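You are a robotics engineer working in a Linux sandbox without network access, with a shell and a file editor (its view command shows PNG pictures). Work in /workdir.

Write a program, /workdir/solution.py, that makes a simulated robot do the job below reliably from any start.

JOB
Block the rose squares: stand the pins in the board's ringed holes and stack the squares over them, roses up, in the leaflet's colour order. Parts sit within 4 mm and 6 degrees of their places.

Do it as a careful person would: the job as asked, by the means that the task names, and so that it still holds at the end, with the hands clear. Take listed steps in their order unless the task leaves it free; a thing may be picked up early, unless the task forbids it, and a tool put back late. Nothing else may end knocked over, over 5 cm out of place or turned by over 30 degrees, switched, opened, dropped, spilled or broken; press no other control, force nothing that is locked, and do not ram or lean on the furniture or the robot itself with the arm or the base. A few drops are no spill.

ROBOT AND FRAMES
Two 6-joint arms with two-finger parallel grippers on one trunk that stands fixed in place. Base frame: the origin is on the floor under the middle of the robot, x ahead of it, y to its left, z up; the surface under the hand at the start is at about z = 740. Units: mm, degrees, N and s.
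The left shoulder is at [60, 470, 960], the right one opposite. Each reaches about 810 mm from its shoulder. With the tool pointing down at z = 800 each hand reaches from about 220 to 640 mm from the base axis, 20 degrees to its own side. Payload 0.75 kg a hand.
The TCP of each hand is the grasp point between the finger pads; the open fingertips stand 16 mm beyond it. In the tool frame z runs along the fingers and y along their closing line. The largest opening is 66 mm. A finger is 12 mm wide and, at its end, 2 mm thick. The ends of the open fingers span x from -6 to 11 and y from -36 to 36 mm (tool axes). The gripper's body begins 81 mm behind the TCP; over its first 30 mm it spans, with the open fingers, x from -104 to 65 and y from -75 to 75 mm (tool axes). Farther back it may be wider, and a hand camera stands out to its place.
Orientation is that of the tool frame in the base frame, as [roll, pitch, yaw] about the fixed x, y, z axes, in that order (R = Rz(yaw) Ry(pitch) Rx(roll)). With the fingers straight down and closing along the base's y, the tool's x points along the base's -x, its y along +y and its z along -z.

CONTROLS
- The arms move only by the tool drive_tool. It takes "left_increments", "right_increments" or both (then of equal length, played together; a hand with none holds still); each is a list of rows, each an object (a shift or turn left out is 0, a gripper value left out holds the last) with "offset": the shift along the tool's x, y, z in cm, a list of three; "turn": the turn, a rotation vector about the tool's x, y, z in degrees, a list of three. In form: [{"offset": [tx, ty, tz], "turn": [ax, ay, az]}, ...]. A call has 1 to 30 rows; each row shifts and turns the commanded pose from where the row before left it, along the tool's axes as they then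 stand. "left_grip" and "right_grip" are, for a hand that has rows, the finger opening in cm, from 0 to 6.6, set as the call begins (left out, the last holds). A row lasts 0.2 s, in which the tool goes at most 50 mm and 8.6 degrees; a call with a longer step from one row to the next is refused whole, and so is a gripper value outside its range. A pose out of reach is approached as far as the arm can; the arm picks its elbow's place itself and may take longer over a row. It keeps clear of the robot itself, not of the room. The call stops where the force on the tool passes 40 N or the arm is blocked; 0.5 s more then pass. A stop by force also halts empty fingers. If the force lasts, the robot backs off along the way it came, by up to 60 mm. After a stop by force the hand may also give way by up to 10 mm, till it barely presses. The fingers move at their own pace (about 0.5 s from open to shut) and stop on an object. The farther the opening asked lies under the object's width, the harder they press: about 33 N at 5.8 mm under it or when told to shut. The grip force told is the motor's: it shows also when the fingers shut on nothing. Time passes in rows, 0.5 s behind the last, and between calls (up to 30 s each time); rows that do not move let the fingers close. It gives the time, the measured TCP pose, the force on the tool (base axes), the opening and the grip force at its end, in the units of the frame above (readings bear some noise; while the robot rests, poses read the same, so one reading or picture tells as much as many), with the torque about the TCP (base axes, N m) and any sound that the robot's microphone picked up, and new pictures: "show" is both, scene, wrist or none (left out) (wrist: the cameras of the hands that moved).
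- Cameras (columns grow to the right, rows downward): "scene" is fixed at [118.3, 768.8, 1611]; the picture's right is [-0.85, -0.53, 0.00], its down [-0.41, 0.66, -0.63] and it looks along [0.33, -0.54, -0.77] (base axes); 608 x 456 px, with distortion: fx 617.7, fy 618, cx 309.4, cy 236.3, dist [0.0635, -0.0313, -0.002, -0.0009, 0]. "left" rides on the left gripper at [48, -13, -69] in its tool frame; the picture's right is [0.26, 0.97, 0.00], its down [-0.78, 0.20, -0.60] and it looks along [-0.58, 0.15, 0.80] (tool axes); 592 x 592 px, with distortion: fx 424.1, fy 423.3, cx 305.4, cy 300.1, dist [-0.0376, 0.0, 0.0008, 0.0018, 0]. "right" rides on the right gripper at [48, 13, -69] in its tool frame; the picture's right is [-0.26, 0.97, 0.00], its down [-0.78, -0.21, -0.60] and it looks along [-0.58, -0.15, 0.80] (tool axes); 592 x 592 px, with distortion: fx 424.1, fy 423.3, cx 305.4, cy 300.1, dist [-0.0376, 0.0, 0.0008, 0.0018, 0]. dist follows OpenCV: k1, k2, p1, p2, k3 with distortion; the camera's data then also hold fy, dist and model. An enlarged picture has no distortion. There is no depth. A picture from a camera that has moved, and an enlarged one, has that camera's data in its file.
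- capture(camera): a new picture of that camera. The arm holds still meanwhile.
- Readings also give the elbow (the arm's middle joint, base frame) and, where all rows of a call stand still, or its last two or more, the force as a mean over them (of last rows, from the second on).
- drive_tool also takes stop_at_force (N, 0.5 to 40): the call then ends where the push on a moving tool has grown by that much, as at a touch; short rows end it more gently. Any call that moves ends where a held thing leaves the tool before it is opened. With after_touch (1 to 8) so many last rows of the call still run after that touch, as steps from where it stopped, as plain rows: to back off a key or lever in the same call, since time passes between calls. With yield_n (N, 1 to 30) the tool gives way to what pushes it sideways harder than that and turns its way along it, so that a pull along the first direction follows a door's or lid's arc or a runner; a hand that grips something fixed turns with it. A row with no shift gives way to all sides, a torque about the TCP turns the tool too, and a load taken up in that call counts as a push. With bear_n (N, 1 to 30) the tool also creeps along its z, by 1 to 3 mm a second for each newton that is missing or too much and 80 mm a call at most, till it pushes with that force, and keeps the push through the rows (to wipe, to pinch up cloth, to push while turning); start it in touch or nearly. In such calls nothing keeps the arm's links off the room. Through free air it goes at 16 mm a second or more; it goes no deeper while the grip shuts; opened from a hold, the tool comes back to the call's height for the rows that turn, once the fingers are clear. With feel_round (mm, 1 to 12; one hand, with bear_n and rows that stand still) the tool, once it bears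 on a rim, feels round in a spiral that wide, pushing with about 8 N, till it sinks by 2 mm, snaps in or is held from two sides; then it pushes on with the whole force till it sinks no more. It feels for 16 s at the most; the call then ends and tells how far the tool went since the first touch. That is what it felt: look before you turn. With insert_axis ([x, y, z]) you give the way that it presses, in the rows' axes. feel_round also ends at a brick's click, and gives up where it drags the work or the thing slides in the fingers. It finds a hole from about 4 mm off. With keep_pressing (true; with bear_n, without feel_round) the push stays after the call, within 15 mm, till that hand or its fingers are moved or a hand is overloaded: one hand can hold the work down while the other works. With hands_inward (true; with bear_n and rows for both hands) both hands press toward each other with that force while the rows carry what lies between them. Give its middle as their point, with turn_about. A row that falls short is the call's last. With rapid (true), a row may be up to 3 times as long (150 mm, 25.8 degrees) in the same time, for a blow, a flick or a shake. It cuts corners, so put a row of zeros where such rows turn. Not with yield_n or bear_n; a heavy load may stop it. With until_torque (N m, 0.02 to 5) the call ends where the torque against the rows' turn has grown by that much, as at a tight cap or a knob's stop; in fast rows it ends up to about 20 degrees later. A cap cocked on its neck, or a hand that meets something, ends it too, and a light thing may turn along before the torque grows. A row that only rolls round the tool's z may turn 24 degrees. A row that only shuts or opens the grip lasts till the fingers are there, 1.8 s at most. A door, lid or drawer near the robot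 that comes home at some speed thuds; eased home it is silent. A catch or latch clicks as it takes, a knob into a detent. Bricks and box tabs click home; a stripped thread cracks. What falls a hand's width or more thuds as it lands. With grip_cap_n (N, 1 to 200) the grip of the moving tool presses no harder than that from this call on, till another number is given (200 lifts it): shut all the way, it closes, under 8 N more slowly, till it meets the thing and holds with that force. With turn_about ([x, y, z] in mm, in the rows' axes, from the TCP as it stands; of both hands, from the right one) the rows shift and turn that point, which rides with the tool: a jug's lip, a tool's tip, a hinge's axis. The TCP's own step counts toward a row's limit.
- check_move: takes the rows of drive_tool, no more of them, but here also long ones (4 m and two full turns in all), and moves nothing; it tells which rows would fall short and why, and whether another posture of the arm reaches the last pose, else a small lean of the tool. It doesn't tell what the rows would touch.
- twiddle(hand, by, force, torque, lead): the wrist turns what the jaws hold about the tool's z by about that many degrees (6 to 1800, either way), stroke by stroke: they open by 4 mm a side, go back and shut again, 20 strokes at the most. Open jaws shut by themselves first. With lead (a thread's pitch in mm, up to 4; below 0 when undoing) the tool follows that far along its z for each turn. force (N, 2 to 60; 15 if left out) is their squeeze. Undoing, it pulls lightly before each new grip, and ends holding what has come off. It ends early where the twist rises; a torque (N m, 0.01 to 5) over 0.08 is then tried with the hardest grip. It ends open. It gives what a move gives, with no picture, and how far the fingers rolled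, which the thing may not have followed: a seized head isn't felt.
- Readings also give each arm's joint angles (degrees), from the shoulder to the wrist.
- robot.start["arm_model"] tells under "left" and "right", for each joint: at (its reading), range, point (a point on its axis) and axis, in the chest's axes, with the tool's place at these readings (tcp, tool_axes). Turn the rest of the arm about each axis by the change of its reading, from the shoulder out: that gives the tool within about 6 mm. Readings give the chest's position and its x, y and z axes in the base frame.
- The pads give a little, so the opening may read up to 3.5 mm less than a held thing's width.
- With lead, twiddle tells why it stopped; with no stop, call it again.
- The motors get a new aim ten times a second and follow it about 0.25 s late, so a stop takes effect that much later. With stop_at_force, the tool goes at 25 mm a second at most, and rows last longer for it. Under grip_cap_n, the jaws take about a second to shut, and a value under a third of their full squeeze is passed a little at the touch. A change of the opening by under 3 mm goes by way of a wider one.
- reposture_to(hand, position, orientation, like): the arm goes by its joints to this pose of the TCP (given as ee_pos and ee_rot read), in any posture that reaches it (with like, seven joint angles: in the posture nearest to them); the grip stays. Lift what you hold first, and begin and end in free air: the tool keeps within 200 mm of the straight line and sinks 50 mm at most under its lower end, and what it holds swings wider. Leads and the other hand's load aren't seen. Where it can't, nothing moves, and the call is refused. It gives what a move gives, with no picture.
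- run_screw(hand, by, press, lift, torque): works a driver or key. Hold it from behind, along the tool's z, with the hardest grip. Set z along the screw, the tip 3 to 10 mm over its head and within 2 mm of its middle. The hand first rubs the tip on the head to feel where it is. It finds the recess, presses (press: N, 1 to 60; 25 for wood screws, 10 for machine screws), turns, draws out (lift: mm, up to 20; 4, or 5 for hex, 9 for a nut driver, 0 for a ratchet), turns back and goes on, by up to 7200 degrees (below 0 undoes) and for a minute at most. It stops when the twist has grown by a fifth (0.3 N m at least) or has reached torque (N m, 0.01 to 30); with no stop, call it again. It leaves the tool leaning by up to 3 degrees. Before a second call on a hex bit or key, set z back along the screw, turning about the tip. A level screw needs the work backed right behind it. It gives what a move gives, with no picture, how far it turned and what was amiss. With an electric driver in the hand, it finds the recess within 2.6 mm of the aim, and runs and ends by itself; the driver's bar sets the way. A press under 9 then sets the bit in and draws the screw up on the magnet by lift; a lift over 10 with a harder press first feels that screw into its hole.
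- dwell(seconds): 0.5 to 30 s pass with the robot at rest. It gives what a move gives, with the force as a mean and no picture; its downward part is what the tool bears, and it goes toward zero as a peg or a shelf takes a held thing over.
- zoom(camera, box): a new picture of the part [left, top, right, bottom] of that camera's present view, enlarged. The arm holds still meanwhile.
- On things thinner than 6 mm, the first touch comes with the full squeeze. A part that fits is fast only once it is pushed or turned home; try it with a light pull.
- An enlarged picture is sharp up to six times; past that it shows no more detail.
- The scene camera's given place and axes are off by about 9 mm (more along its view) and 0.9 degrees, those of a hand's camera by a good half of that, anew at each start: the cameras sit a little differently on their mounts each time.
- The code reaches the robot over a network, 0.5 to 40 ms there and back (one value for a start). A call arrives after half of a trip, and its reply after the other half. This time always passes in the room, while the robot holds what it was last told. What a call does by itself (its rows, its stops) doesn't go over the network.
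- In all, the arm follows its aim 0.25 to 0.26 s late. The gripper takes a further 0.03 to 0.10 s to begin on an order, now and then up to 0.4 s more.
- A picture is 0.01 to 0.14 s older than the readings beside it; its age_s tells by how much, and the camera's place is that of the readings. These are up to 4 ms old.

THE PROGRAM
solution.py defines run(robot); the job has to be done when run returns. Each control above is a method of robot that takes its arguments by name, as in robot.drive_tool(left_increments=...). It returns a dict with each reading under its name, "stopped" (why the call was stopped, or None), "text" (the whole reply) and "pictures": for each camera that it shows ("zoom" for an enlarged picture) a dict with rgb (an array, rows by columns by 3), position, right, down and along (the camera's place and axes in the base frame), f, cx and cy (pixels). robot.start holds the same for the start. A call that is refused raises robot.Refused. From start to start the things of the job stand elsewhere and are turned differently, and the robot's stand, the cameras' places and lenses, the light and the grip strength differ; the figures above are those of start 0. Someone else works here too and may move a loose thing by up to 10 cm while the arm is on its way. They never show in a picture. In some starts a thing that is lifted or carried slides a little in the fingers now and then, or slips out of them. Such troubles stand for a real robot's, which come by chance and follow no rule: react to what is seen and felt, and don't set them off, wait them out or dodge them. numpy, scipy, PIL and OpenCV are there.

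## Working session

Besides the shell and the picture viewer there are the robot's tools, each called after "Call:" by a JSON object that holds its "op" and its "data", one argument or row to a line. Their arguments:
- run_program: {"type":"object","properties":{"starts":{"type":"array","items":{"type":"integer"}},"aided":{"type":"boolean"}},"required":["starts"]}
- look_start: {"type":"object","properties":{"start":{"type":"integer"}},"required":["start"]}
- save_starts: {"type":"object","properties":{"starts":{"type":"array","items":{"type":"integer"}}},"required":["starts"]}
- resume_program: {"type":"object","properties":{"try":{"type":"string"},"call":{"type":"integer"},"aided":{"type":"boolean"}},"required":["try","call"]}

Start 0 reads:
time_s: 0.0
left_ee_pos: [264.1, 120.6, 1085.2]
left_ee_rot: [179.3, -0.3, 180.0]
left_ft_force: [0.2, 0.2, 1.5]
left_ft_torque: [-0.06, -0.01, -0.01]
left_gripper_width: 65.9
left_gripper_force: 0.0
left_joint angles: [59.7, 9.8, 0.0, 72.6, 0.0, 98.3, 59.6]
left_elbow: [114.9, 375.1, 1245.1]
right_ee_pos: [282.6, -66.0, 1062.9]
right_ee_rot: [-179.3, -0.3, -179.9]
right_ft_force: [-0.2, 0.1, -0.3]
right_ft_torque: [-0.02, -0.01, 0.02]
right_gripper_width: 65.9
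right_gripper_force: 0.1
right_joint angles: [61.2, 22.0, 0.0, 59.0, -0.1, 99.7, 61.1]
right_elbow: [141.0, -323.1, 1215.9]
chest position: [0.0, -0.0, 960.0]
chest axes: [[1.0, 0.0, 0.0], [0.0, 1.0, 0.0], [0.0, 0.0, 1.0]]
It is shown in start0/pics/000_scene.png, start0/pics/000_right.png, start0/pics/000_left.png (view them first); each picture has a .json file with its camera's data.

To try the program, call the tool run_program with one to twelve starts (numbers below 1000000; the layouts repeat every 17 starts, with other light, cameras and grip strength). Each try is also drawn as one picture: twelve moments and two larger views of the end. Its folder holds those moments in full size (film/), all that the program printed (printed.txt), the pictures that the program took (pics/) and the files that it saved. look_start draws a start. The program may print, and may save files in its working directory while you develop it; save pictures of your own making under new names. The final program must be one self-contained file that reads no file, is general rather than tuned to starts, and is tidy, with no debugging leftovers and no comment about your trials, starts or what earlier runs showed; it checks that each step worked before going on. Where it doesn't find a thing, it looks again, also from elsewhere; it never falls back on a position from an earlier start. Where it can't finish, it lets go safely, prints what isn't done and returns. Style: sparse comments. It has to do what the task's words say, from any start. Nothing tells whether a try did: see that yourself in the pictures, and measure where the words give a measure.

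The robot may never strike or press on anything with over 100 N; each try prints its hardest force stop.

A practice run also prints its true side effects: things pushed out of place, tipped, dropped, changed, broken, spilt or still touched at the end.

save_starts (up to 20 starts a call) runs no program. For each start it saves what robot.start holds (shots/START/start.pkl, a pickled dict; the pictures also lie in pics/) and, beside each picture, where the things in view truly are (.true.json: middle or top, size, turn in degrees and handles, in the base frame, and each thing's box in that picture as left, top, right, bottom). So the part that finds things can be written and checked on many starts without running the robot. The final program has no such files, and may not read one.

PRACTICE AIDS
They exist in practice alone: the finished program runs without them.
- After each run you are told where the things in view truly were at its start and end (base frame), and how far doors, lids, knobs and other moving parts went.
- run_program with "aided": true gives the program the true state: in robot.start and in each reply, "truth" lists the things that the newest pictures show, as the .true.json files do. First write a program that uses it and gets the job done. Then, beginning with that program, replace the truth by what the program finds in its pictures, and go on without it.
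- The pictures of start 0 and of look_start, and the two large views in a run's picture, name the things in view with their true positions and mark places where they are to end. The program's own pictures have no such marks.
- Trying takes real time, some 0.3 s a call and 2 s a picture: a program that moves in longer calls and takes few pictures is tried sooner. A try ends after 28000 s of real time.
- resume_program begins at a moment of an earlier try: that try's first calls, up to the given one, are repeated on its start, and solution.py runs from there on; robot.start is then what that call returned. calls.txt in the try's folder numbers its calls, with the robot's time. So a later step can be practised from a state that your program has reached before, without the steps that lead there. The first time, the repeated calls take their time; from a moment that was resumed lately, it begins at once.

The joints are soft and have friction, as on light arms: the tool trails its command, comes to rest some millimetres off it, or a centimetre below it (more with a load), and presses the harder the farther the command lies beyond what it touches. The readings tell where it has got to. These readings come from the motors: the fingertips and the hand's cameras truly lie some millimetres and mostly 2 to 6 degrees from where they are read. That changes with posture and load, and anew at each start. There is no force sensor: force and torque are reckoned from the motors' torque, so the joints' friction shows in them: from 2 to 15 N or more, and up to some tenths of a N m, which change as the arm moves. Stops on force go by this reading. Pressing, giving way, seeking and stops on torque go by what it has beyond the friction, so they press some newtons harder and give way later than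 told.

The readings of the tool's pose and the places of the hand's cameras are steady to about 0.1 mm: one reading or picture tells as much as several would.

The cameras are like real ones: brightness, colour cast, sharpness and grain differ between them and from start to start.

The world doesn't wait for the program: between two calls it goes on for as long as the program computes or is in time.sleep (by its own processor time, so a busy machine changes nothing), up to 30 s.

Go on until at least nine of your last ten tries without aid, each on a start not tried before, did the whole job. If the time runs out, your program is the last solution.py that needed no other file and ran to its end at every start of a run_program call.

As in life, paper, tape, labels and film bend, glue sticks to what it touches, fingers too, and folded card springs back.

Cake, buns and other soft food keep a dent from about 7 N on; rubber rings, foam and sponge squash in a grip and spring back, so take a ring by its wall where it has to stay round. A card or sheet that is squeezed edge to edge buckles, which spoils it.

```bash
cd /workdir; ls -laR . | head -50; cat start0/pics/*.json; nproc; free -g; python3 --version
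```

```text
.:
total 16
drwxr-xr-x  4 agent agent 4096 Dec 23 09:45 .
drwxr-xr-x 22 root  root  4096 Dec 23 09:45 ..
drwxr-xr-x  2 agent agent 4096 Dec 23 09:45 pics
drwxr-xr-x  3 agent agent 4096 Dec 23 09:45 start0

./pics:
total 8
drwxr-xr-x 2 agent agent 4096 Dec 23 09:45 .
drwxr-xr-x 4 agent agent 4096 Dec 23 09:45 ..

./start0:
total 12
drwxr-xr-x 3 agent agent 4096 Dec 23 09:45 .
drwxr-xr-x 4 agent agent 4096 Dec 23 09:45 ..
drwxr-xr-x 2 agent agent 4096 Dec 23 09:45 pics

./start0/pics:
total 1364
drwxr-xr-x 2 agent agent   4096 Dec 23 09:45 .
drwxr-xr-x 3 agent agent   4096 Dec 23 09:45 ..
-rw-r--r-- 1 agent agent    271 Jan  1  1970 000_left.json
-rw-r--r-- 1 agent agent 506878 Jan  1  1970 000_left.png
-rw-r--r-- 1 agent agent    273 Jan  1  1970 000_right.json
-rw-r--r-- 1 agent agent 457857 Jan  1  1970 000_right.png
-rw-r--r-- 1 agent agent    276 Jan  1  1970 000_scene.json
-rw-r--r-- 1 agent agent 407423 Jan  1  1970 000_scene.png
{"position": [217.8, 107.6, 1154.4], "right": [-0.2552, 0.9668, 0.0132], "down": [0.7799, 0.1978, 0.5938], "along": [0.5715, 0.1618, -0.8045], "f": 424.1, "cx": 305.4, "cy": 300.1, "fy": 423.3, "dist": [-0.0376, 0.0, 0.0008, 0.0018, 0], "model": "radial", "age_s": 0.072}{"position": [234.6, -52.6, 1131.6], "right": [0.2548, 0.9669, -0.0135], "down": [0.7795, -0.1971, 0.5947], "along": [0.5724, -0.1621, -0.8038], "f": 424.1, "cx": 305.4, "cy": 300.1, "fy": 423.3, "dist": [-0.0376, 0.0, 0.0008, 0.0018, 0], "model": "radial", "age_s": 0.089}{"position": [118.3, 768.8, 1611.0], "right": [-0.8487, -0.5288, 0.0], "down": [-0.4097, 0.6575, -0.6323], "along": [0.3344, -0.5367, -0.7747], "f": 617.7, "cx": 309.4, "cy": 236.3, "fy": 618.0, "dist": [0.0635, -0.0313, -0.002, -0.0009, 0], "model": "radial", "age_s": 0.066}2
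               total        used        free      shared  buff/cache   available
Mem:               3           0           3           0           0           3
Swap:              0           0           0
Python 3.13.15
```

View /workdir/start0/pics/000_scene.png

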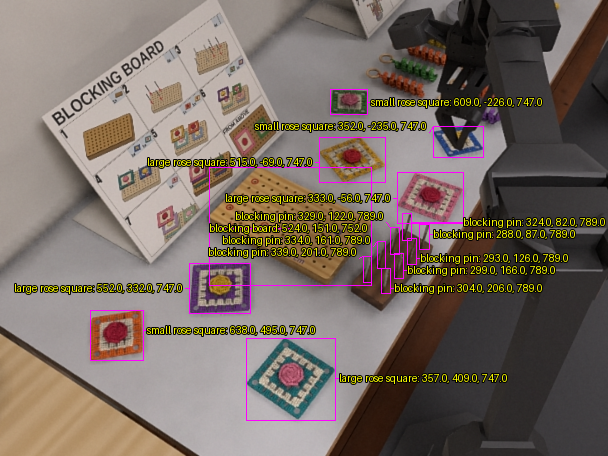

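View /workdir/start0/pics/000_right.png

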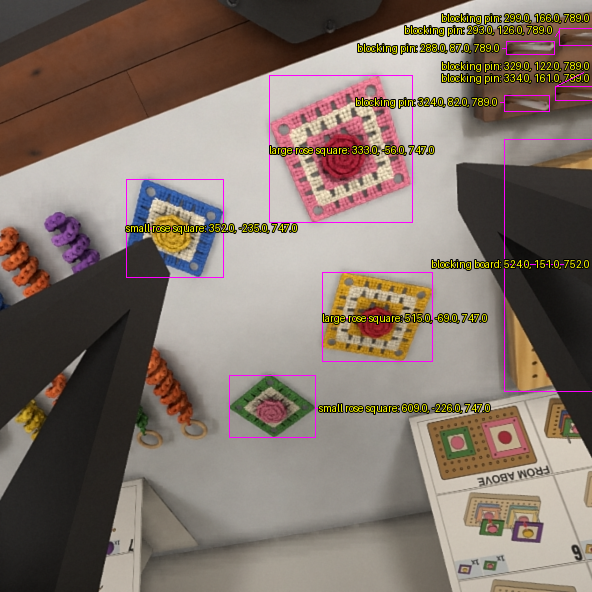

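View /workdir/start0/pics/000_left.png

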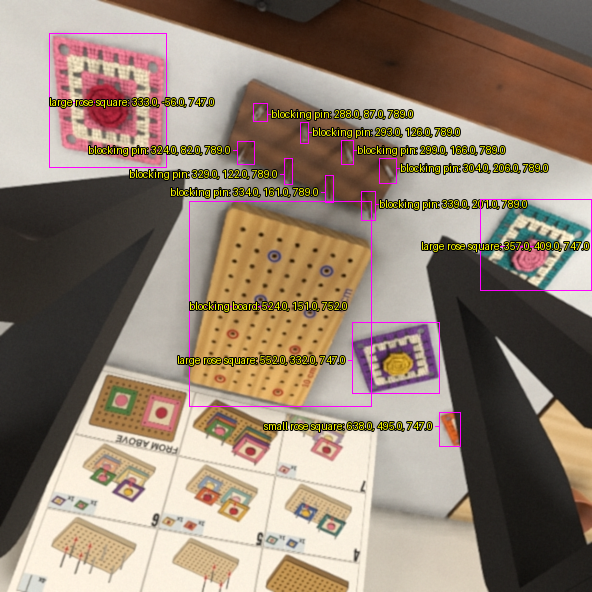

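Call:
{"op": "save_starts", "data": {
  "starts": [0,1,2,3,4,5,6,7,8,9,10,11,12,13,14,15,16]
}}

```text
shots/0: start.pkl, pics/000_scene.true.json, pics/000_right.true.json, pics/000_left.true.json
shots/1: start.pkl, pics/000_scene.true.json, pics/000_right.true.json, pics/000_left.true.json
shots/2: start.pkl, pics/000_scene.true.json, pics/000_right.true.json, pics/000_left.true.json
shots/3: start.pkl, pics/000_scene.true.json, pics/000_right.true.json, pics/000_left.true.json
shots/4: start.pkl, pics/000_scene.true.json, pics/000_right.true.json, pics/000_left.true.json
shots/5: start.pkl, pics/000_scene.true.json, pics/000_right.true.json, pics/000_left.true.json
shots/6: start.pkl, pics/000_scene.true.json, pics/000_right.true.json, pics/000_left.true.json
shots/7: start.pkl, pics/000_scene.true.json, pics/000_right.true.json, pics/000_left.true.json
shots/8: start.pkl, pics/000_scene.true.json, pics/000_right.true.json, pics/000_left.true.json
shots/9: start.pkl, pics/000_scene.true.json, pics/000_right.true.json, pics/000_left.true.json
shots/10: start.pkl, pics/000_scene.true.json, pics/000_right.true.json, pics/000_left.true.json
shots/11: start.pkl, pics/000_scene.true.json, pics/000_right.true.json, pics/000_left.true.json
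shots/12: start.pkl, pics/000_scene.true.json, pics/000_right.true.json, pics/000_left.true.json
shots/13: start.pkl, pics/000_scene.true.json, pics/000_right.true.json, pics/000_left.true.json
shots/14: start.pkl, pics/000_scene.true.json, pics/000_right.true.json, pics/000_left.true.json
shots/15: start.pkl, pics/000_scene.true.json, pics/000_right.true.json, pics/000_left.true.json
shots/16: start.pkl, pics/000_scene.true.json, pics/000_right.true.json, pics/000_left.true.json
```

Call:
{"op": "look_start", "data": {
  "start": 1
}}

```text
time_s: 0.0
left_ee_pos: [439.1, 387.7, 1056.1]
left_ee_rot: [179.8, -0.7, 179.9]
left_ft_force: [-0.4, -0.6, 0.4]
left_ft_torque: [-0.03, 0.01, 0.0]
left_gripper_width: 66.0
left_gripper_force: 0.0
left_joint angles: [12.3, 6.0, 0.0, 83.3, -0.1, 91.5, 12.2]
left_elbow: [149.0, 451.0, 1252.1]
right_ee_pos: [284.4, -56.6, 1053.0]
right_ee_rot: [-179.2, -0.5, -179.8]
right_ft_force: [-0.3, -0.3, 0.1]
right_ft_torque: [-0.02, 0.01, 0.01]
right_gripper_width: 66.0
right_gripper_force: 0.1
right_joint angles: [61.5, 24.0, 0.0, 57.8, 0.1, 99.1, 61.3]
right_elbow: [144.0, -315.0, 1210.0]
chest position: [-0.1, -0.1, 960.0]
chest axes: [[1.0, 0.0, 0.0], [0.0, 1.0, 0.0], [0.0, 0.0, 1.0]]
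pictures: runs/002_start1/pics/000_scene.png, runs/002_start1/pics/000_right.png, runs/002_start1/pics/000_left.png
```

```bash
cd /workdir; ls -R shots/0 runs; cat shots/0/pics/000_scene.true.json; python3 -c "
import pickle
d=pickle.load(open('shots/0/start.pkl','rb'))
for k,v in d.items():
    if k=='pictures':
        for c,p in v.items():
            print(c,{kk:(vv if kk!='rgb' else vv.shape) for kk,vv in p.items()})
    else: print(k,v)
"; pip list 2>/dev/null; which gcc g++ cc
```

```text
runs:
002_start1

runs/002_start1:
pics

runs/002_start1/pics:
000_left.json
000_left.png
000_right.json
000_right.png
000_scene.json
000_scene.png

shots/0:
pics
start.pkl

shots/0/pics:
000_left.json
000_left.png
000_left.true.json
000_right.json
000_right.png
000_right.true.json
000_scene.json
000_scene.png
000_scene.true.json
{"time_s": 0.0, "things": [{"name": "blocking board", "centre": [524.0, 151.0, 752.0], "size": [260.0, 160.0, 25.0], "yaw": 179.0, "tilt": 0, "foot_top_z": [740.0, 765.0], "box": [209, 167, 371, 285]}, {"name": "blocking pin", "centre": [304.0, 206.0, 789.0], "size": [5.0, 5.0, 85.0], "yaw": -97.0, "tilt": 2, "foot_top_z": [746.0, 831.0], "box": [381, 268, 390, 293]}, {"name": "blocking pin", "centre": [339.0, 201.0, 789.0], "size": [5.0, 5.0, 85.0], "yaw": -97.0, "tilt": 2, "foot_top_z": [746.0, 831.0], "box": [363, 256, 371, 282]}, {"name": "blocking pin", "centre": [299.0, 166.0, 789.0], "size": [5.0, 5.0, 85.0], "yaw": -97.0, "tilt": 2, "foot_top_z": [746.0, 831.0], "box": [394, 253, 403, 278]}, {"name": "blocking pin", "centre": [334.0, 161.0, 789.0], "size": [5.0, 5.0, 85.0], "yaw": -97.0, "tilt": 2, "foot_top_z": [746.0, 831.0], "box": [377, 241, 385, 268]}, {"name": "large rose square", "centre": [357.0, 409.0, 747.0], "size": [100.0, 100.0, 15.0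], "yaw": 87.0, "tilt": 0, "foot_top_z": [740.0, 755.0], "box": [246, 338, 335, 420]}, {"name": "large rose square", "centre": [515.0, -69.0, 747.0], "size": [100.0, 100.0, 15.0], "yaw": 151.0, "tilt": 0, "foot_top_z": [740.0, 755.0], "box": [319, 137, 385, 182]}, {"name": "large rose square", "centre": [552.0, 332.0, 747.0], "size": [100.0, 100.0, 15.0], "yaw": -145.0, "tilt": 0, "foot_top_z": [740.0, 755.0], "box": [189, 263, 250, 313]}, {"name": "large rose square", "centre": [333.0, -56.0, 747.0], "size": [100.0, 100.0, 15.0], "yaw": -85.0, "tilt": 0, "foot_top_z": [740.0, 755.0], "box": [397, 172, 463, 223]}, {"name": "blocking pin", "centre": [293.0, 126.0, 789.0], "size": [5.0, 5.0, 85.0], "yaw": -97.0, "tilt": 2, "foot_top_z": [746.0, 831.0], "box": [407, 238, 416, 264]}, {"name": "blocking pin", "centre": [329.0, 122.0, 789.0], "size": [5.0, 5.0, 85.0], "yaw": -97.0, "tilt": 2, "foot_top_z": [746.0, 831.0], "box": [390, 227, 399, 254]}, {"name": "blocking pin", "centre": [288.0, 87.0, 789.0], "size": [5.0, 5.0, 85.0], "yaw": -97.0, "tilt": 2, "foot_top_z": [746.0, 831.0], "box": [419, 224, 429, 249]}, {"name": "blocking pin", "centre": [324.0, 82.0, 789.0], "size": [5.0, 5.0, 85.0], "yaw": -97.0, "tilt": 2, "foot_top_z": [746.0, 831.0], "box": [402, 213, 411, 240]}, {"name": "small rose square", "centre": [352.0, -235.0, 747.0], "size": [80.0, 80.0, 15.0], "yaw": 138.0, "tilt": 0, "foot_top_z": [740.0, 755.0], "box": [433, 126, 483, 157]}, {"name": "small rose square", "centre": [638.0, 495.0, 747.0], "size": [80.0, 80.0, 15.0], "yaw": 133.0, "tilt": 0, "foot_top_z": [740.0, 755.0], "box": [90, 310, 143, 360]}, {"name": "small rose square", "centre": [609.0, -226.0, 747.0], "size": [80.0, 80.0, 15.0], "yaw": 118.0, "tilt": 0, "foot_top_z": [740.0, 755.0], "box":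 [330, 89, 367, 114]}]}stopped None
text time_s: 0.0
left_ee_pos: [264.1, 120.6, 1085.2]
left_ee_rot: [179.3, -0.3, 180.0]
left_ft_force: [0.2, 0.2, 1.5]
left_ft_torque: [-0.06, -0.01, -0.01]
left_gripper_width: 65.9
left_gripper_force: 0.0
left_joint angles: [59.7, 9.8, 0.0, 72.6, 0.0, 98.3, 59.6]
left_elbow: [114.9, 375.1, 1245.1]
right_ee_pos: [282.6, -66.0, 1062.9]
right_ee_rot: [-179.3, -0.3, -179.9]
right_ft_force: [-0.2, 0.1, -0.3]
right_ft_torque: [-0.02, -0.01, 0.02]
right_gripper_width: 65.9
right_gripper_force: 0.1
right_joint angles: [61.2, 22.0, 0.0, 59.0, -0.1, 99.7, 61.1]
right_elbow: [141.0, -323.1, 1215.9]
chest position: [0.0, -0.0, 960.0]
chest axes: [[1.0, 0.0, 0.0], [0.0, 1.0, 0.0], [0.0, 0.0, 1.0]]
time_s 0.0
left_ee_pos [264.1, 120.6, 1085.2]
left_ee_rot [179.3, -0.3, 180.0]
left_ft_force [0.2, 0.2, 1.5]
left_ft_torque [-0.06, -0.01, -0.01]
left_gripper_width 65.9
left_gripper_force 0.0
left_joint angles [59.7, 9.8, 0.0, 72.6, 0.0, 98.3, 59.6]
left_elbow [114.9, 375.1, 1245.1]
right_ee_pos [282.6, -66.0, 1062.9]
right_ee_rot [-179.3, -0.3, -179.9]
right_ft_force [-0.2, 0.1, -0.3]
right_ft_torque [-0.02, -0.01, 0.02]
right_gripper_width 65.9
right_gripper_force 0.1
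right_joint angles [61.2, 22.0, 0.0, 59.0, -0.1, 99.7, 61.1]
right_elbow [141.0, -323.1, 1215.9]
chest position [0.0, -0.0, 960.0]
chest axes [[1.0, 0.0, 0.0], [0.0, 1.0, 0.0], [0.0, 0.0, 1.0]]
scene {'position': array([ 118.3,  768.8, 1611. ]), 'right': array([-0.8487, -0.5288,  0.    ]), 'down': array([-0.4097,  0.6575, -0.6323]), 'along': array([ 0.3344, -0.5367, -0.7747]), 'f': 617.7, 'cx': 309.4, 'cy': 236.3, 'fy': 618.0, 'dist': array([ 0.0635, -0.0313, -0.002 , -0.0009,  0.    ]), 'model': 'radial', 'age_s': 0.066, 'rgb': (456, 608, 3)}
right {'position': array([ 234.6,  -52.6, 1131.6]), 'right': array([ 0.2548,  0.9669, -0.0135]), 'down': array([ 0.7795, -0.1971,  0.5947]), 'along': array([ 0.5724, -0.1621, -0.8038]), 'f': 424.1, 'cx': 305.4, 'cy': 300.1, 'fy': 423.3, 'dist': array([-0.0376,  0.    ,  0.0008,  0.0018,  0.    ]), 'model': 'radial', 'age_s': 0.089, 'rgb': (592, 592, 3)}
left {'position': array([ 217.8,  107.6, 1154.4]), 'right': array([-0.2552,  0.9668,  0.0132]), 'down': array([0.7799, 0.1978, 0.5938]), 'along': array([ 0.5715,  0.1618, -0.8045]), 'f': 424.1, 'cx': 305.4, 'cy': 300.1, 'fy': 423.3, 'dist': array([-0.0376,  0.    ,  0.0008,  0.0018,  0.    ]), 'model': 'radial', 'age_s': 0.072, 'rgb': (592, 592, 3)}
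arm_model {'left': {'at': [59.73, 9.82, 0.0, 72.63, -0.02, 98.33, 59.64], 'range': [[-175.0, 175.0], [-104.0, 70.0], [0.0, 0.0], [2.0, 178.0], [-175.0, 175.0], [-105.0, 126.0], [-175.0, 175.0]], 'point': [[60.0, 470.0, -48.0], [60.0, 470.0, 0.0], [60.0, 470.0, 0.0], [115.4, 375.1, 285.4], [215.3, 203.9, 311.7], [265.3, 118.3, 324.9], [264.6, 119.5, 220.1]], 'axis': [[0.0, 0.0, -1.0], [0.8637, 0.5041, 0.0], [0.0, 0.0, 0.0], [0.8637, 0.5041, 0.0], [-0.4997, 0.8562, -0.1314], [0.8636, 0.5041, 0.0004], [0.0066, -0.012, 0.9999]], 'slides': [False, False, False, False, False, False, False], 'tcp': [264.0, 120.7, 125.1], 'tool_axes': [[-1.0, 0.0008, 0.0058], [0.0009, 0.9999, 0.012], [-0.0058, 0.012, -0.9999]]}, 'right': {'at': [61.19, 22.0, 0.0, 59.04, -0.07, 99.74, 61.07], 'range': [[-175.0, 175.0], [-104.0, 70.0], [0.0, 0.0], [2.0, 178.0], [-175.0, 175.0], [-105.0, 126.0], [-175.0, 175.0]], 'point': [[60.0, -470.0, -48.1], [60.0, -470.0, 0.0], [60.0, -470.0, 0.0], [140.8, -323.1, 255.8], [236.0, -150.0, 287.0], [283.6, -63.5, 302.6], [283.0, -64.8, 197.8]], 'axis': [[0.0, 0.0, 1.0], [-0.8762, 0.4819, 0.0], [0.0, 0.0, 0.0], [-0.8762, 0.4819, 0.0], [0.4761, 0.8655, 0.1558], [-0.8761, 0.4821, -0.0012], [-0.0055, -0.0125, -0.9999]], 'slides': [False, False, False, False, False, False, False], 'tcp': [282.6, -66.0, 102.8], 'tool_axes': [[-1.0, -0.001, 0.0048], [-0.001, 0.9999, -0.0125], [-0.0047, -0.0125, -0.9999]]}}which: no gcc in (/usr/local/sbin:/usr/local/bin:/usr/sbin:/usr/bin:/sbin:/bin)
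which: no g++ in (/usr/local/sbin:/usr/local/bin:/usr/sbin:/usr/bin:/sbin:/bin)
which: no cc in (/usr/local/sbin:/usr/local/bin:/usr/sbin:/usr/bin:/sbin:/bin)
```

View /workdir/runs/002_start1/pics/000_scene.png

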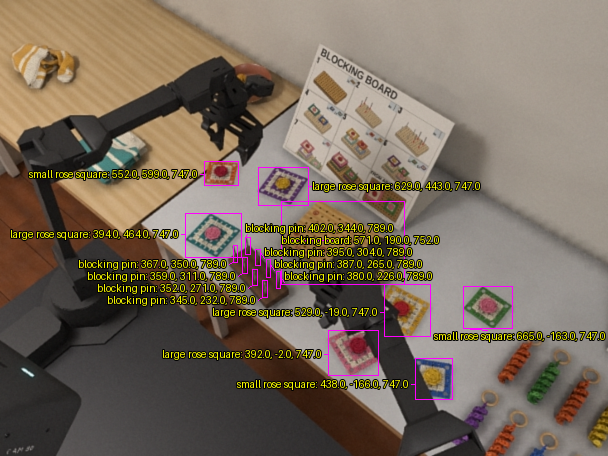

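```bash
cd /workdir; mkdir -p dev; cat > dev/mont.py <<'E'
import pickle, numpy as np, cv2, json
ims=[]
for s in range(17):
    d=pickle.load(open(f'shots/{s}/start.pkl','rb'))
    im=d['pictures']['scene']['rgb'].copy()
    cv2.putText(im,str(s),(10,30),0,1,(255,0,0),2)
    ims.append(im)
    print(s,d['pictures']['scene']['position'],d['pictures']['scene']['f'],im.shape,d['left_ee_pos'],d['right_ee_pos'],d['pictures']['left']['f'],d['pictures']['left']['rgb'].shape, d['chest position'])
    t={}
    for c in ('scene','left','right'):
        for th in json.load(open(f'shots/{s}/pics/000_{c}.true.json'))['things']:
            t[(th['name'],tuple(th['centre']))]=th
    for k in sorted(t):
        if 'pin' not in k[0]: print('    ',k,t[k]['yaw'],t[k]['size'])
    p=np.array([k[1] for k in t if 'pin' in k[0]])
    print('     pins',len(p),p.mean(0),[t[k]['yaw'] for k in t if 'pin' in k[0]][:1],[t[k]['tilt'] for k in t if 'pin' in k[0]])
for k in range(3):
    sub=ims[k*6:k*6+6]
    while len(sub)<6: sub.append(np.zeros_like(ims[0]))
    sub=[cv2.resize(x,(608,456)) for x in sub]
    m=np.vstack([np.hstack(sub[:3]),np.hstack(sub[3:])])
    cv2.imwrite(f'dev/m{k}.png',m[:,:,::-1])
E
python3 dev/mont.py; python3 -c "
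import numpy, scipy, cv2, PIL; print(numpy.__version__, scipy.__version__, cv2.__version__, PIL.__version__)"; python3 -c "import matplotlib"
```

```text
0 [ 118.3  768.8 1611. ] 617.7 (456, 608, 3) [264.1, 120.6, 1085.2] [282.6, -66.0, 1062.9] 424.1 (592, 592, 3) [0.0, -0.0, 960.0]
     ('blocking board', (524.0, 151.0, 752.0)) 179.0 [260.0, 160.0, 25.0]
     ('large rose square', (333.0, -56.0, 747.0)) -85.0 [100.0, 100.0, 15.0]
     ('large rose square', (357.0, 409.0, 747.0)) 87.0 [100.0, 100.0, 15.0]
     ('large rose square', (515.0, -69.0, 747.0)) 151.0 [100.0, 100.0, 15.0]
     ('large rose square', (552.0, 332.0, 747.0)) -145.0 [100.0, 100.0, 15.0]
     ('small rose square', (352.0, -235.0, 747.0)) 138.0 [80.0, 80.0, 15.0]
     ('small rose square', (609.0, -226.0, 747.0)) 118.0 [80.0, 80.0, 15.0]
     ('small rose square', (638.0, 495.0, 747.0)) 133.0 [80.0, 80.0, 15.0]
     pins 8 [313.75  143.875 789.   ] [-97.0] [2, 2, 2, 2, 2, 2, 2, 2]
1 [-124.7 -342.7 2003.3] 619.4 (456, 608, 3) [439.1, 387.7, 1056.1] [284.4, -56.6, 1053.0] 424.1 (592, 592, 3) [-0.1, -0.1, 960.0]
     ('blocking board', (571.0, 190.0, 752.0)) -85.0 [260.0, 160.0, 25.0]
     ('large rose square', (392.0, -2.0, 747.0)) 71.0 [100.0, 100.0, 15.0]
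     ('large rose square', (394.0, 464.0, 747.0)) 98.0 [100.0, 100.0, 15.0]
     ('large rose square', (529.0, -19.0, 747.0)) -171.0 [100.0, 100.0, 15.0]
     ('large rose square', (629.0, 443.0, 747.0)) -76.0 [100.0, 100.0, 15.0]
     ('small rose square', (438.0, -166.0, 747.0)) 121.0 [80.0, 80.0, 15.0]
     ('small rose square', (552.0, 599.0, 747.0)) 36.0 [80.0, 80.0, 15.0]
     ('small rose square', (665.0, -163.0, 747.0)) 90.0 [80.0, 80.0, 15.0]
     pins 8 [373.375 287.875 789.   ] [-100.0] [2, 2, 2, 2, 2, 2, 2, 2]
2 [ 257.  -629.7 1489.5] 506.9 (456, 608, 3) [394.0, 223.8, 1008.3] [276.5, -88.6, 1080.1] 424.1 (592, 592, 3) [0.1, -0.0, 959.9]
     ('blocking board', (528.0, 113.0, 752.0)) -88.0 [260.0, 160.0, 25.0]
     ('large rose square', (332.0, -147.0, 747.0)) 38.0 [100.0, 100.0, 15.0]
     ('large rose square', (336.0, 302.0, 747.0)) -105.0 [100.0, 100.0, 15.0]
     ('large rose square', (504.0, 350.0, 747.0)) -89.0 [100.0, 100.0, 15.0]
     ('large rose square', (519.0, -113.0, 747.0)) -70.0 [100.0, 100.0, 15.0]
     ('small rose square', (374.0, 440.0, 747.0)) -137.0 [80.0, 80.0, 15.0]
     ('small rose square', (400.0, -299.0, 747.0)) -82.0 [80.0, 80.0, 15.0]
     ('small rose square', (526.0, -273.0, 747.0)) -55.0 [80.0, 80.0, 15.0]
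     pins 8 [382.5 116.5 789. ] [-88.0] [2, 2, 2, 2, 2, 2, 2, 2]
3 [ 164.   802.  1550.5] 520.2 (456, 608, 3) [272.8, 99.3, 1060.6] [337.4, -107.6, 1000.7] 424.1 (592, 592, 3) [0.1, 0.2, 960.0]
     ('blocking board', (535.0, 111.0, 752.0)) -74.0 [260.0, 160.0, 25.0]
     ('large rose square', (356.0, 358.0, 747.0)) -75.0 [100.0, 100.0, 15.0]
     ('large rose square', (388.0, -119.0, 747.0)) 97.0 [100.0, 100.0, 15.0]
     ('large rose square', (559.0, 349.0, 747.0)) 18.0 [100.0, 100.0, 15.0]
     ('large rose square', (610.0, -121.0, 747.0)) -173.0 [100.0, 100.0, 15.0]
     ('small rose square', (360.0, -262.0, 747.0)) -164.0 [80.0, 80.0, 15.0]
     ('small rose square', (446.0, 506.0, 747.0)) 27.0 [80.0, 80.0, 15.0]
     ('small rose square', (519.0, -282.0, 747.0)) 72.0 [80.0, 80.0, 15.0]
     pins 8 [340.375  86.125 789.   ] [-78.0] [2, 2, 2, 2, 2, 2, 2, 2]
4 [6.0000e-01 1.0531e+03 1.7251e+03] 619.4 (456, 608, 3) [350.4, 229.1, 984.3] [344.0, -82.6, 1019.4] 424.1 (592, 592, 3) [-0.1, -0.1, 960.1]
     ('blocking board', (582.0, 178.0, 752.0)) -84.0 [260.0, 160.0, 25.0]
     ('large rose square', (405.0, -37.0, 747.0)) -98.0 [100.0, 100.0, 15.0]
     ('large rose square', (494.0, 411.0, 747.0)) -86.0 [100.0, 100.0, 15.0]
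     ('large rose square', (605.0, -42.0, 747.0)) -80.0 [100.0, 100.0, 15.0]
     ('large rose square', (634.0, 394.0, 747.0)) -107.0 [100.0, 100.0, 15.0]
     ('small rose square', (366.0, 452.0, 747.0)) 177.0 [80.0, 80.0, 15.0]
     ('small rose square', (457.0, -197.0, 747.0)) -129.0 [80.0, 80.0, 15.0]
     ('small rose square', (678.0, -234.0, 747.0)) 73.0 [80.0, 80.0, 15.0]
     pins 8 [381.875 124.875 789.   ] [-83.0] [2, 2, 2, 2, 2, 2, 2, 2]
5 [ 130.6  781.6 1445.5] 538.2 (456, 608, 3) [356.5, 219.0, 1047.3] [332.8, -121.4, 986.8] 424.1 (592, 592, 3) [0.0, 0.0, 960.0]
     ('blocking board', (587.0, 150.0, 752.0)) -96.0 [260.0, 160.0, 25.0]
     ('large rose square', (362.0, 370.0, 747.0)) -176.0 [100.0, 100.0, 15.0]
     ('large rose square', (403.0, 9.0, 747.0)) 89.0 [100.0, 100.0, 15.0]
     ('large rose square', (594.0, -82.0, 747.0)) -94.0 [100.0, 100.0, 15.0]
     ('large rose square', (615.0, 364.0, 747.0)) -81.0 [100.0, 100.0, 15.0]
     ('small rose square', (383.0, -112.0, 747.0)) -4.0 [80.0, 80.0, 15.0]
     ('small rose square', (474.0, -238.0, 747.0)) -130.0 [80.0, 80.0, 15.0]
     ('small rose square', (494.0, 486.0, 747.0)) -167.0 [80.0, 80.0, 15.0]
     pins 8 [417.125 161.25  789.   ] [-75.0] [2, 2, 2, 2, 2, 2, 2, 2]
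6 [  99.5 -419.  1654. ] 550.3 (456, 608, 3) [268.5, 110.6, 1075.5] [389.1, -209.9, 1028.5] 424.1 (592, 592, 3) [-0.1, 0.0, 960.1]
     ('blocking board', (634.0, 97.0, 752.0)) -88.0 [260.0, 160.0, 25.0]
     ('large rose square', (436.0, -146.0, 747.0)) -1.0 [100.0, 100.0, 15.0]
     ('large rose square', (456.0, 240.0, 747.0)) -29.0 [100.0, 100.0, 15.0]
     ('large rose square', (648.0, -191.0, 747.0)) -19.0 [100.0, 100.0, 15.0]
     ('large rose square', (680.0, 309.0, 747.0)) -18.0 [100.0, 100.0, 15.0]
     ('small rose square', (435.0, -336.0, 747.0)) -147.0 [80.0, 80.0, 15.0]
     ('small rose square', (591.0, 450.0, 747.0)) -174.0 [80.0, 80.0, 15.0]
     ('small rose square', (609.0, -338.0, 747.0)) 92.0 [80.0, 80.0, 15.0]
     pins 8 [409.    29.75 789.  ] [-87.0] [2, 2, 2, 2, 2, 2, 2, 2]
7 [  29.6 -553.2 1987.3] 619.4 (456, 608, 3) [401.7, 335.8, 1071.5] [349.9, -53.7, 1015.1] 424.1 (592, 592, 3) [0.1, -0.0, 959.8]
     ('blocking board', (498.0, 196.0, 752.0)) 81.0 [260.0, 160.0, 25.0]
     ('large rose square', (318.0, 447.0, 747.0)) -70.0 [100.0, 100.0, 15.0]
     ('large rose square', (360.0, -92.0, 747.0)) 88.0 [100.0, 100.0, 15.0]
     ('large rose square', (490.0, -31.0, 747.0)) 13.0 [100.0, 100.0, 15.0]
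     ('large rose square', (554.0, 424.0, 747.0)) 88.0 [100.0, 100.0, 15.0]
     ('small rose square', (382.0, -232.0, 747.0)) -173.0 [80.0, 80.0, 15.0]
     ('small rose square', (441.0, 510.0, 747.0)) -95.0 [80.0, 80.0, 15.0]
     ('small rose square', (598.0, -206.0, 747.0)) -71.0 [80.0, 80.0, 15.0]
     pins 8 [334.   168.75 789.  ] [-96.0] [2, 2, 2, 2, 2, 2, 2, 2]
8 [  89.9  833.7 1429.7] 475.0 (456, 608, 3) [381.3, 258.0, 1066.5] [278.2, -81.5, 1080.5] 424.1 (592, 592, 3) [0.1, -0.0, 960.0]
     ('blocking board', (556.0, 157.0, 752.0)) -89.0 [260.0, 160.0, 25.0]
     ('large rose square', (369.0, 378.0, 747.0)) -67.0 [100.0, 100.0, 15.0]
     ('large rose square', (379.0, -99.0, 747.0)) -128.0 [100.0, 100.0, 15.0]
     ('large rose square', (522.0, 443.0, 747.0)) -168.0 [100.0, 100.0, 15.0]
     ('large rose square', (563.0, -113.0, 747.0)) -71.0 [100.0, 100.0, 15.0]
     ('small rose square', (354.0, 512.0, 747.0)) 159.0 [80.0, 80.0, 15.0]
     ('small rose square', (363.0, -240.0, 747.0)) 86.0 [80.0, 80.0, 15.0]
     ('small rose square', (468.0, -236.0, 747.0)) -85.0 [80.0, 80.0, 15.0]
     pins 8 [382.5 204.  789. ] [-108.0] [2, 2, 2, 2, 2, 2, 2, 2]
9 [-277.4 -921.7 2053.6] 619.4 (456, 608, 3) [325.1, 139.0, 1002.9] [329.6, -128.6, 1012.2] 424.1 (592, 592, 3) [0.1, 0.0, 960.0]
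     ('blocking board', (486.0, 145.0, 752.0)) -90.0 [260.0, 160.0, 25.0]
     ('large rose square', (321.0, 291.0, 747.0)) 112.0 [100.0, 100.0, 15.0]
     ('large rose square', (341.0, -85.0, 747.0)) -171.0 [100.0, 100.0, 15.0]
     ('large rose square', (543.0, -66.0, 747.0)) -97.0 [100.0, 100.0, 15.0]
     ('large rose square', (549.0, 356.0, 747.0)) 98.0 [100.0, 100.0, 15.0]
     ('small rose square', (333.0, -226.0, 747.0)) -82.0 [80.0, 80.0, 15.0]
     ('small rose square', (425.0, 463.0, 747.0)) 81.0 [80.0, 80.0, 15.0]
     ('small rose square', (528.0, -230.0, 747.0)) 167.0 [80.0, 80.0, 15.0]
     pins 8 [335.625  98.875 789.   ] [-96.0] [2, 2, 2, 2, 2, 2, 2, 2]
10 [  36.6  825.2 1478.6] 619.4 (456, 608, 3) [366.8, 297.7, 1044.7] [353.1, -29.1, 1009.7] 424.1 (592, 592, 3) [0.1, -0.0, 960.0]
     ('blocking board', (536.0, 219.0, 752.0)) -81.0 [260.0, 160.0, 25.0]
     ('large rose square', (354.0, 367.0, 747.0)) -64.0 [100.0, 100.0, 15.0]
     ('large rose square', (385.0, -16.0, 747.0)) 27.0 [100.0, 100.0, 15.0]
     ('large rose square', (574.0, -30.0, 747.0)) -72.0 [100.0, 100.0, 15.0]
     ('large rose square', (685.0, 478.0, 747.0)) -179.0 [100.0, 100.0, 15.0]
     ('small rose square', (372.0, -185.0, 747.0)) -53.0 [80.0, 80.0, 15.0]
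     ('small rose square', (425.0, 491.0, 747.0)) -88.0 [80.0, 80.0, 15.0]
     ('small rose square', (626.0, -180.0, 747.0)) -23.0 [80.0, 80.0, 15.0]
     pins 8 [308.5 189.  789. ] [-91.0] [2, 2, 2, 2, 2, 2, 2, 2]
11 [  55.9  785.4 1359.7] 570.6 (456, 608, 3) [398.9, 218.9, 1003.8] [378.6, -175.8, 983.6] 424.1 (592, 592, 3) [-0.1, 0.2, 960.1]
     ('blocking board', (511.0, 106.0, 752.0)) -100.0 [260.0, 160.0, 25.0]
     ('large rose square', (317.0, 373.0, 747.0)) 98.0 [100.0, 100.0, 15.0]
     ('large rose square', (344.0, -136.0, 747.0)) -7.0 [100.0, 100.0, 15.0]
     ('large rose square', (502.0, -117.0, 747.0)) -99.0 [100.0, 100.0, 15.0]
     ('large rose square', (570.0, 323.0, 747.0)) 84.0 [100.0, 100.0, 15.0]
     ('small rose square', (347.0, -287.0, 747.0)) -171.0 [80.0, 80.0, 15.0]
     ('small rose square', (446.0, 405.0, 747.0)) -154.0 [80.0, 80.0, 15.0]
     ('small rose square', (499.0, -274.0, 747.0)) 168.0 [80.0, 80.0, 15.0]
     pins 8 [325.25 146.   789.  ] [-91.0] [2, 2, 2, 2, 2, 2, 2, 2]
12 [ 140.1  866.3 1482.9] 504.9 (456, 608, 3) [387.9, 214.7, 988.2] [278.1, -81.5, 1080.0] 424.1 (592, 592, 3) [0.1, -0.1, 960.2]
     ('blocking board', (523.0, 161.0, 752.0)) -91.0 [260.0, 160.0, 25.0]
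     ('large rose square', (337.0, 348.0, 747.0)) -87.0 [100.0, 100.0, 15.0]
     ('large rose square', (340.0, -110.0, 747.0)) -143.0 [100.0, 100.0, 15.0]
     ('large rose square', (525.0, -58.0, 747.0)) -104.0 [100.0, 100.0, 15.0]
     ('large rose square', (542.0, 410.0, 747.0)) -102.0 [100.0, 100.0, 15.0]
     ('small rose square', (327.0, -248.0, 747.0)) 177.0 [80.0, 80.0, 15.0]
     ('small rose square', (367.0, 500.0, 747.0)) 101.0 [80.0, 80.0, 15.0]
     ('small rose square', (602.0, -200.0, 747.0)) -136.0 [80.0, 80.0, 15.0]
     pins 8 [343.  95. 789.] [-66.0] [2, 2, 2, 2, 2, 2, 2, 2]
13 [ 165.1  939.2 1446.3] 527.3 (456, 608, 3) [377.7, 247.3, 1041.0] [335.8, -112.9, 1043.4] 424.1 (592, 592, 3) [-0.0, 0.1, 960.0]
     ('blocking board', (538.0, 150.0, 752.0)) -90.0 [260.0, 160.0, 25.0]
     ('large rose square', (347.0, -96.0, 747.0)) 76.0 [100.0, 100.0, 15.0]
     ('large rose square', (347.0, 373.0, 747.0)) 179.0 [100.0, 100.0, 15.0]
     ('large rose square', (513.0, -67.0, 747.0)) -8.0 [100.0, 100.0, 15.0]
     ('large rose square', (573.0, 392.0, 747.0)) 132.0 [100.0, 100.0, 15.0]
     ('small rose square', (319.0, -231.0, 747.0)) -132.0 [80.0, 80.0, 15.0]
     ('small rose square', (403.0, 577.0, 747.0)) 136.0 [80.0, 80.0, 15.0]
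     ('small rose square', (666.0, -162.0, 747.0)) -12.0 [80.0, 80.0, 15.0]
     pins 8 [368.375 115.    789.   ] [-81.0] [2, 2, 2, 2, 2, 2, 2, 2]
14 [ 187.4  976.4 1822. ] 619.4 (456, 608, 3) [397.8, 226.6, 1009.3] [279.3, -78.3, 1077.2] 424.1 (592, 592, 3) [-0.1, -0.1, 960.0]
     ('blocking board', (581.0, 112.0, 752.0)) -88.0 [260.0, 160.0, 25.0]
     ('large rose square', (403.0, 306.0, 747.0)) 89.0 [100.0, 100.0, 15.0]
     ('large rose square', (427.0, -107.0, 747.0)) 52.0 [100.0, 100.0, 15.0]
     ('large rose square', (578.0, -94.0, 747.0)) -88.0 [100.0, 100.0, 15.0]
     ('large rose square', (600.0, 346.0, 747.0)) -164.0 [100.0, 100.0, 15.0]
     ('small rose square', (401.0, -258.0, 747.0)) -144.0 [80.0, 80.0, 15.0]
     ('small rose square', (453.0, 448.0, 747.0)) -1.0 [80.0, 80.0, 15.0]
     ('small rose square', (604.0, -277.0, 747.0)) 60.0 [80.0, 80.0, 15.0]
     pins 8 [411.125 119.    789.   ] [-78.0] [2, 2, 2, 2, 2, 2, 2, 2]
15 [ 161.2  805.7 1960.5] 619.4 (456, 608, 3) [325.7, 139.7, 1057.9] [331.4, -124.6, 991.4] 424.1 (592, 592, 3) [0.1, -0.1, 960.0]
     ('blocking board', (644.0, 103.0, 752.0)) -99.0 [260.0, 160.0, 25.0]
     ('large rose square', (461.0, 291.0, 747.0)) -109.0 [100.0, 100.0, 15.0]
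     ('large rose square', (487.0, -124.0, 747.0)) 20.0 [100.0, 100.0, 15.0]
     ('large rose square', (654.0, 342.0, 747.0)) -157.0 [100.0, 100.0, 15.0]
     ('large rose square', (667.0, -132.0, 747.0)) -116.0 [100.0, 100.0, 15.0]
     ('small rose square', (428.0, -266.0, 747.0)) -59.0 [80.0, 80.0, 15.0]
     ('small rose square', (494.0, 479.0, 747.0)) 84.0 [80.0, 80.0, 15.0]
     ('small rose square', (625.0, -292.0, 747.0)) 5.0 [80.0, 80.0, 15.0]
     pins 8 [435.5   112.875 789.   ] [-86.0] [2, 2, 2, 2, 2, 2, 2, 2]
16 [  66.1  769.4 1373.4] 538.1 (456, 608, 3) [274.0, 95.8, 1082.3] [262.7, -123.0, 1083.1] 424.1 (592, 592, 3) [0.1, 0.1, 959.9]
     ('blocking board', (534.0, 73.0, 752.0)) -84.0 [260.0, 160.0, 25.0]
     ('large rose square', (340.0, 308.0, 747.0)) -65.0 [100.0, 100.0, 15.0]
     ('large rose square', (370.0, -156.0, 747.0)) 125.0 [100.0, 100.0, 15.0]
     ('large rose square', (480.0, 295.0, 747.0)) -101.0 [100.0, 100.0, 15.0]
     ('large rose square', (612.0, -144.0, 747.0)) -170.0 [100.0, 100.0, 15.0]
     ('small rose square', (330.0, -330.0, 747.0)) 75.0 [80.0, 80.0, 15.0]
     ('small rose square', (478.0, 426.0, 747.0)) 78.0 [80.0, 80.0, 15.0]
     ('small rose square', (532.0, -281.0, 747.0)) -72.0 [80.0, 80.0, 15.0]
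     pins 8 [348.75  78.5  789.  ] [-64.0] [2, 2, 2, 2, 2, 2, 2, 2]
2.3.5 1.16.1 4.12.0 12.3.0Traceback (most recent call last):
  File "<string>", line 1, in <module>
    import matplotlib
ModuleNotFoundError: No module named 'matplotlib'
```

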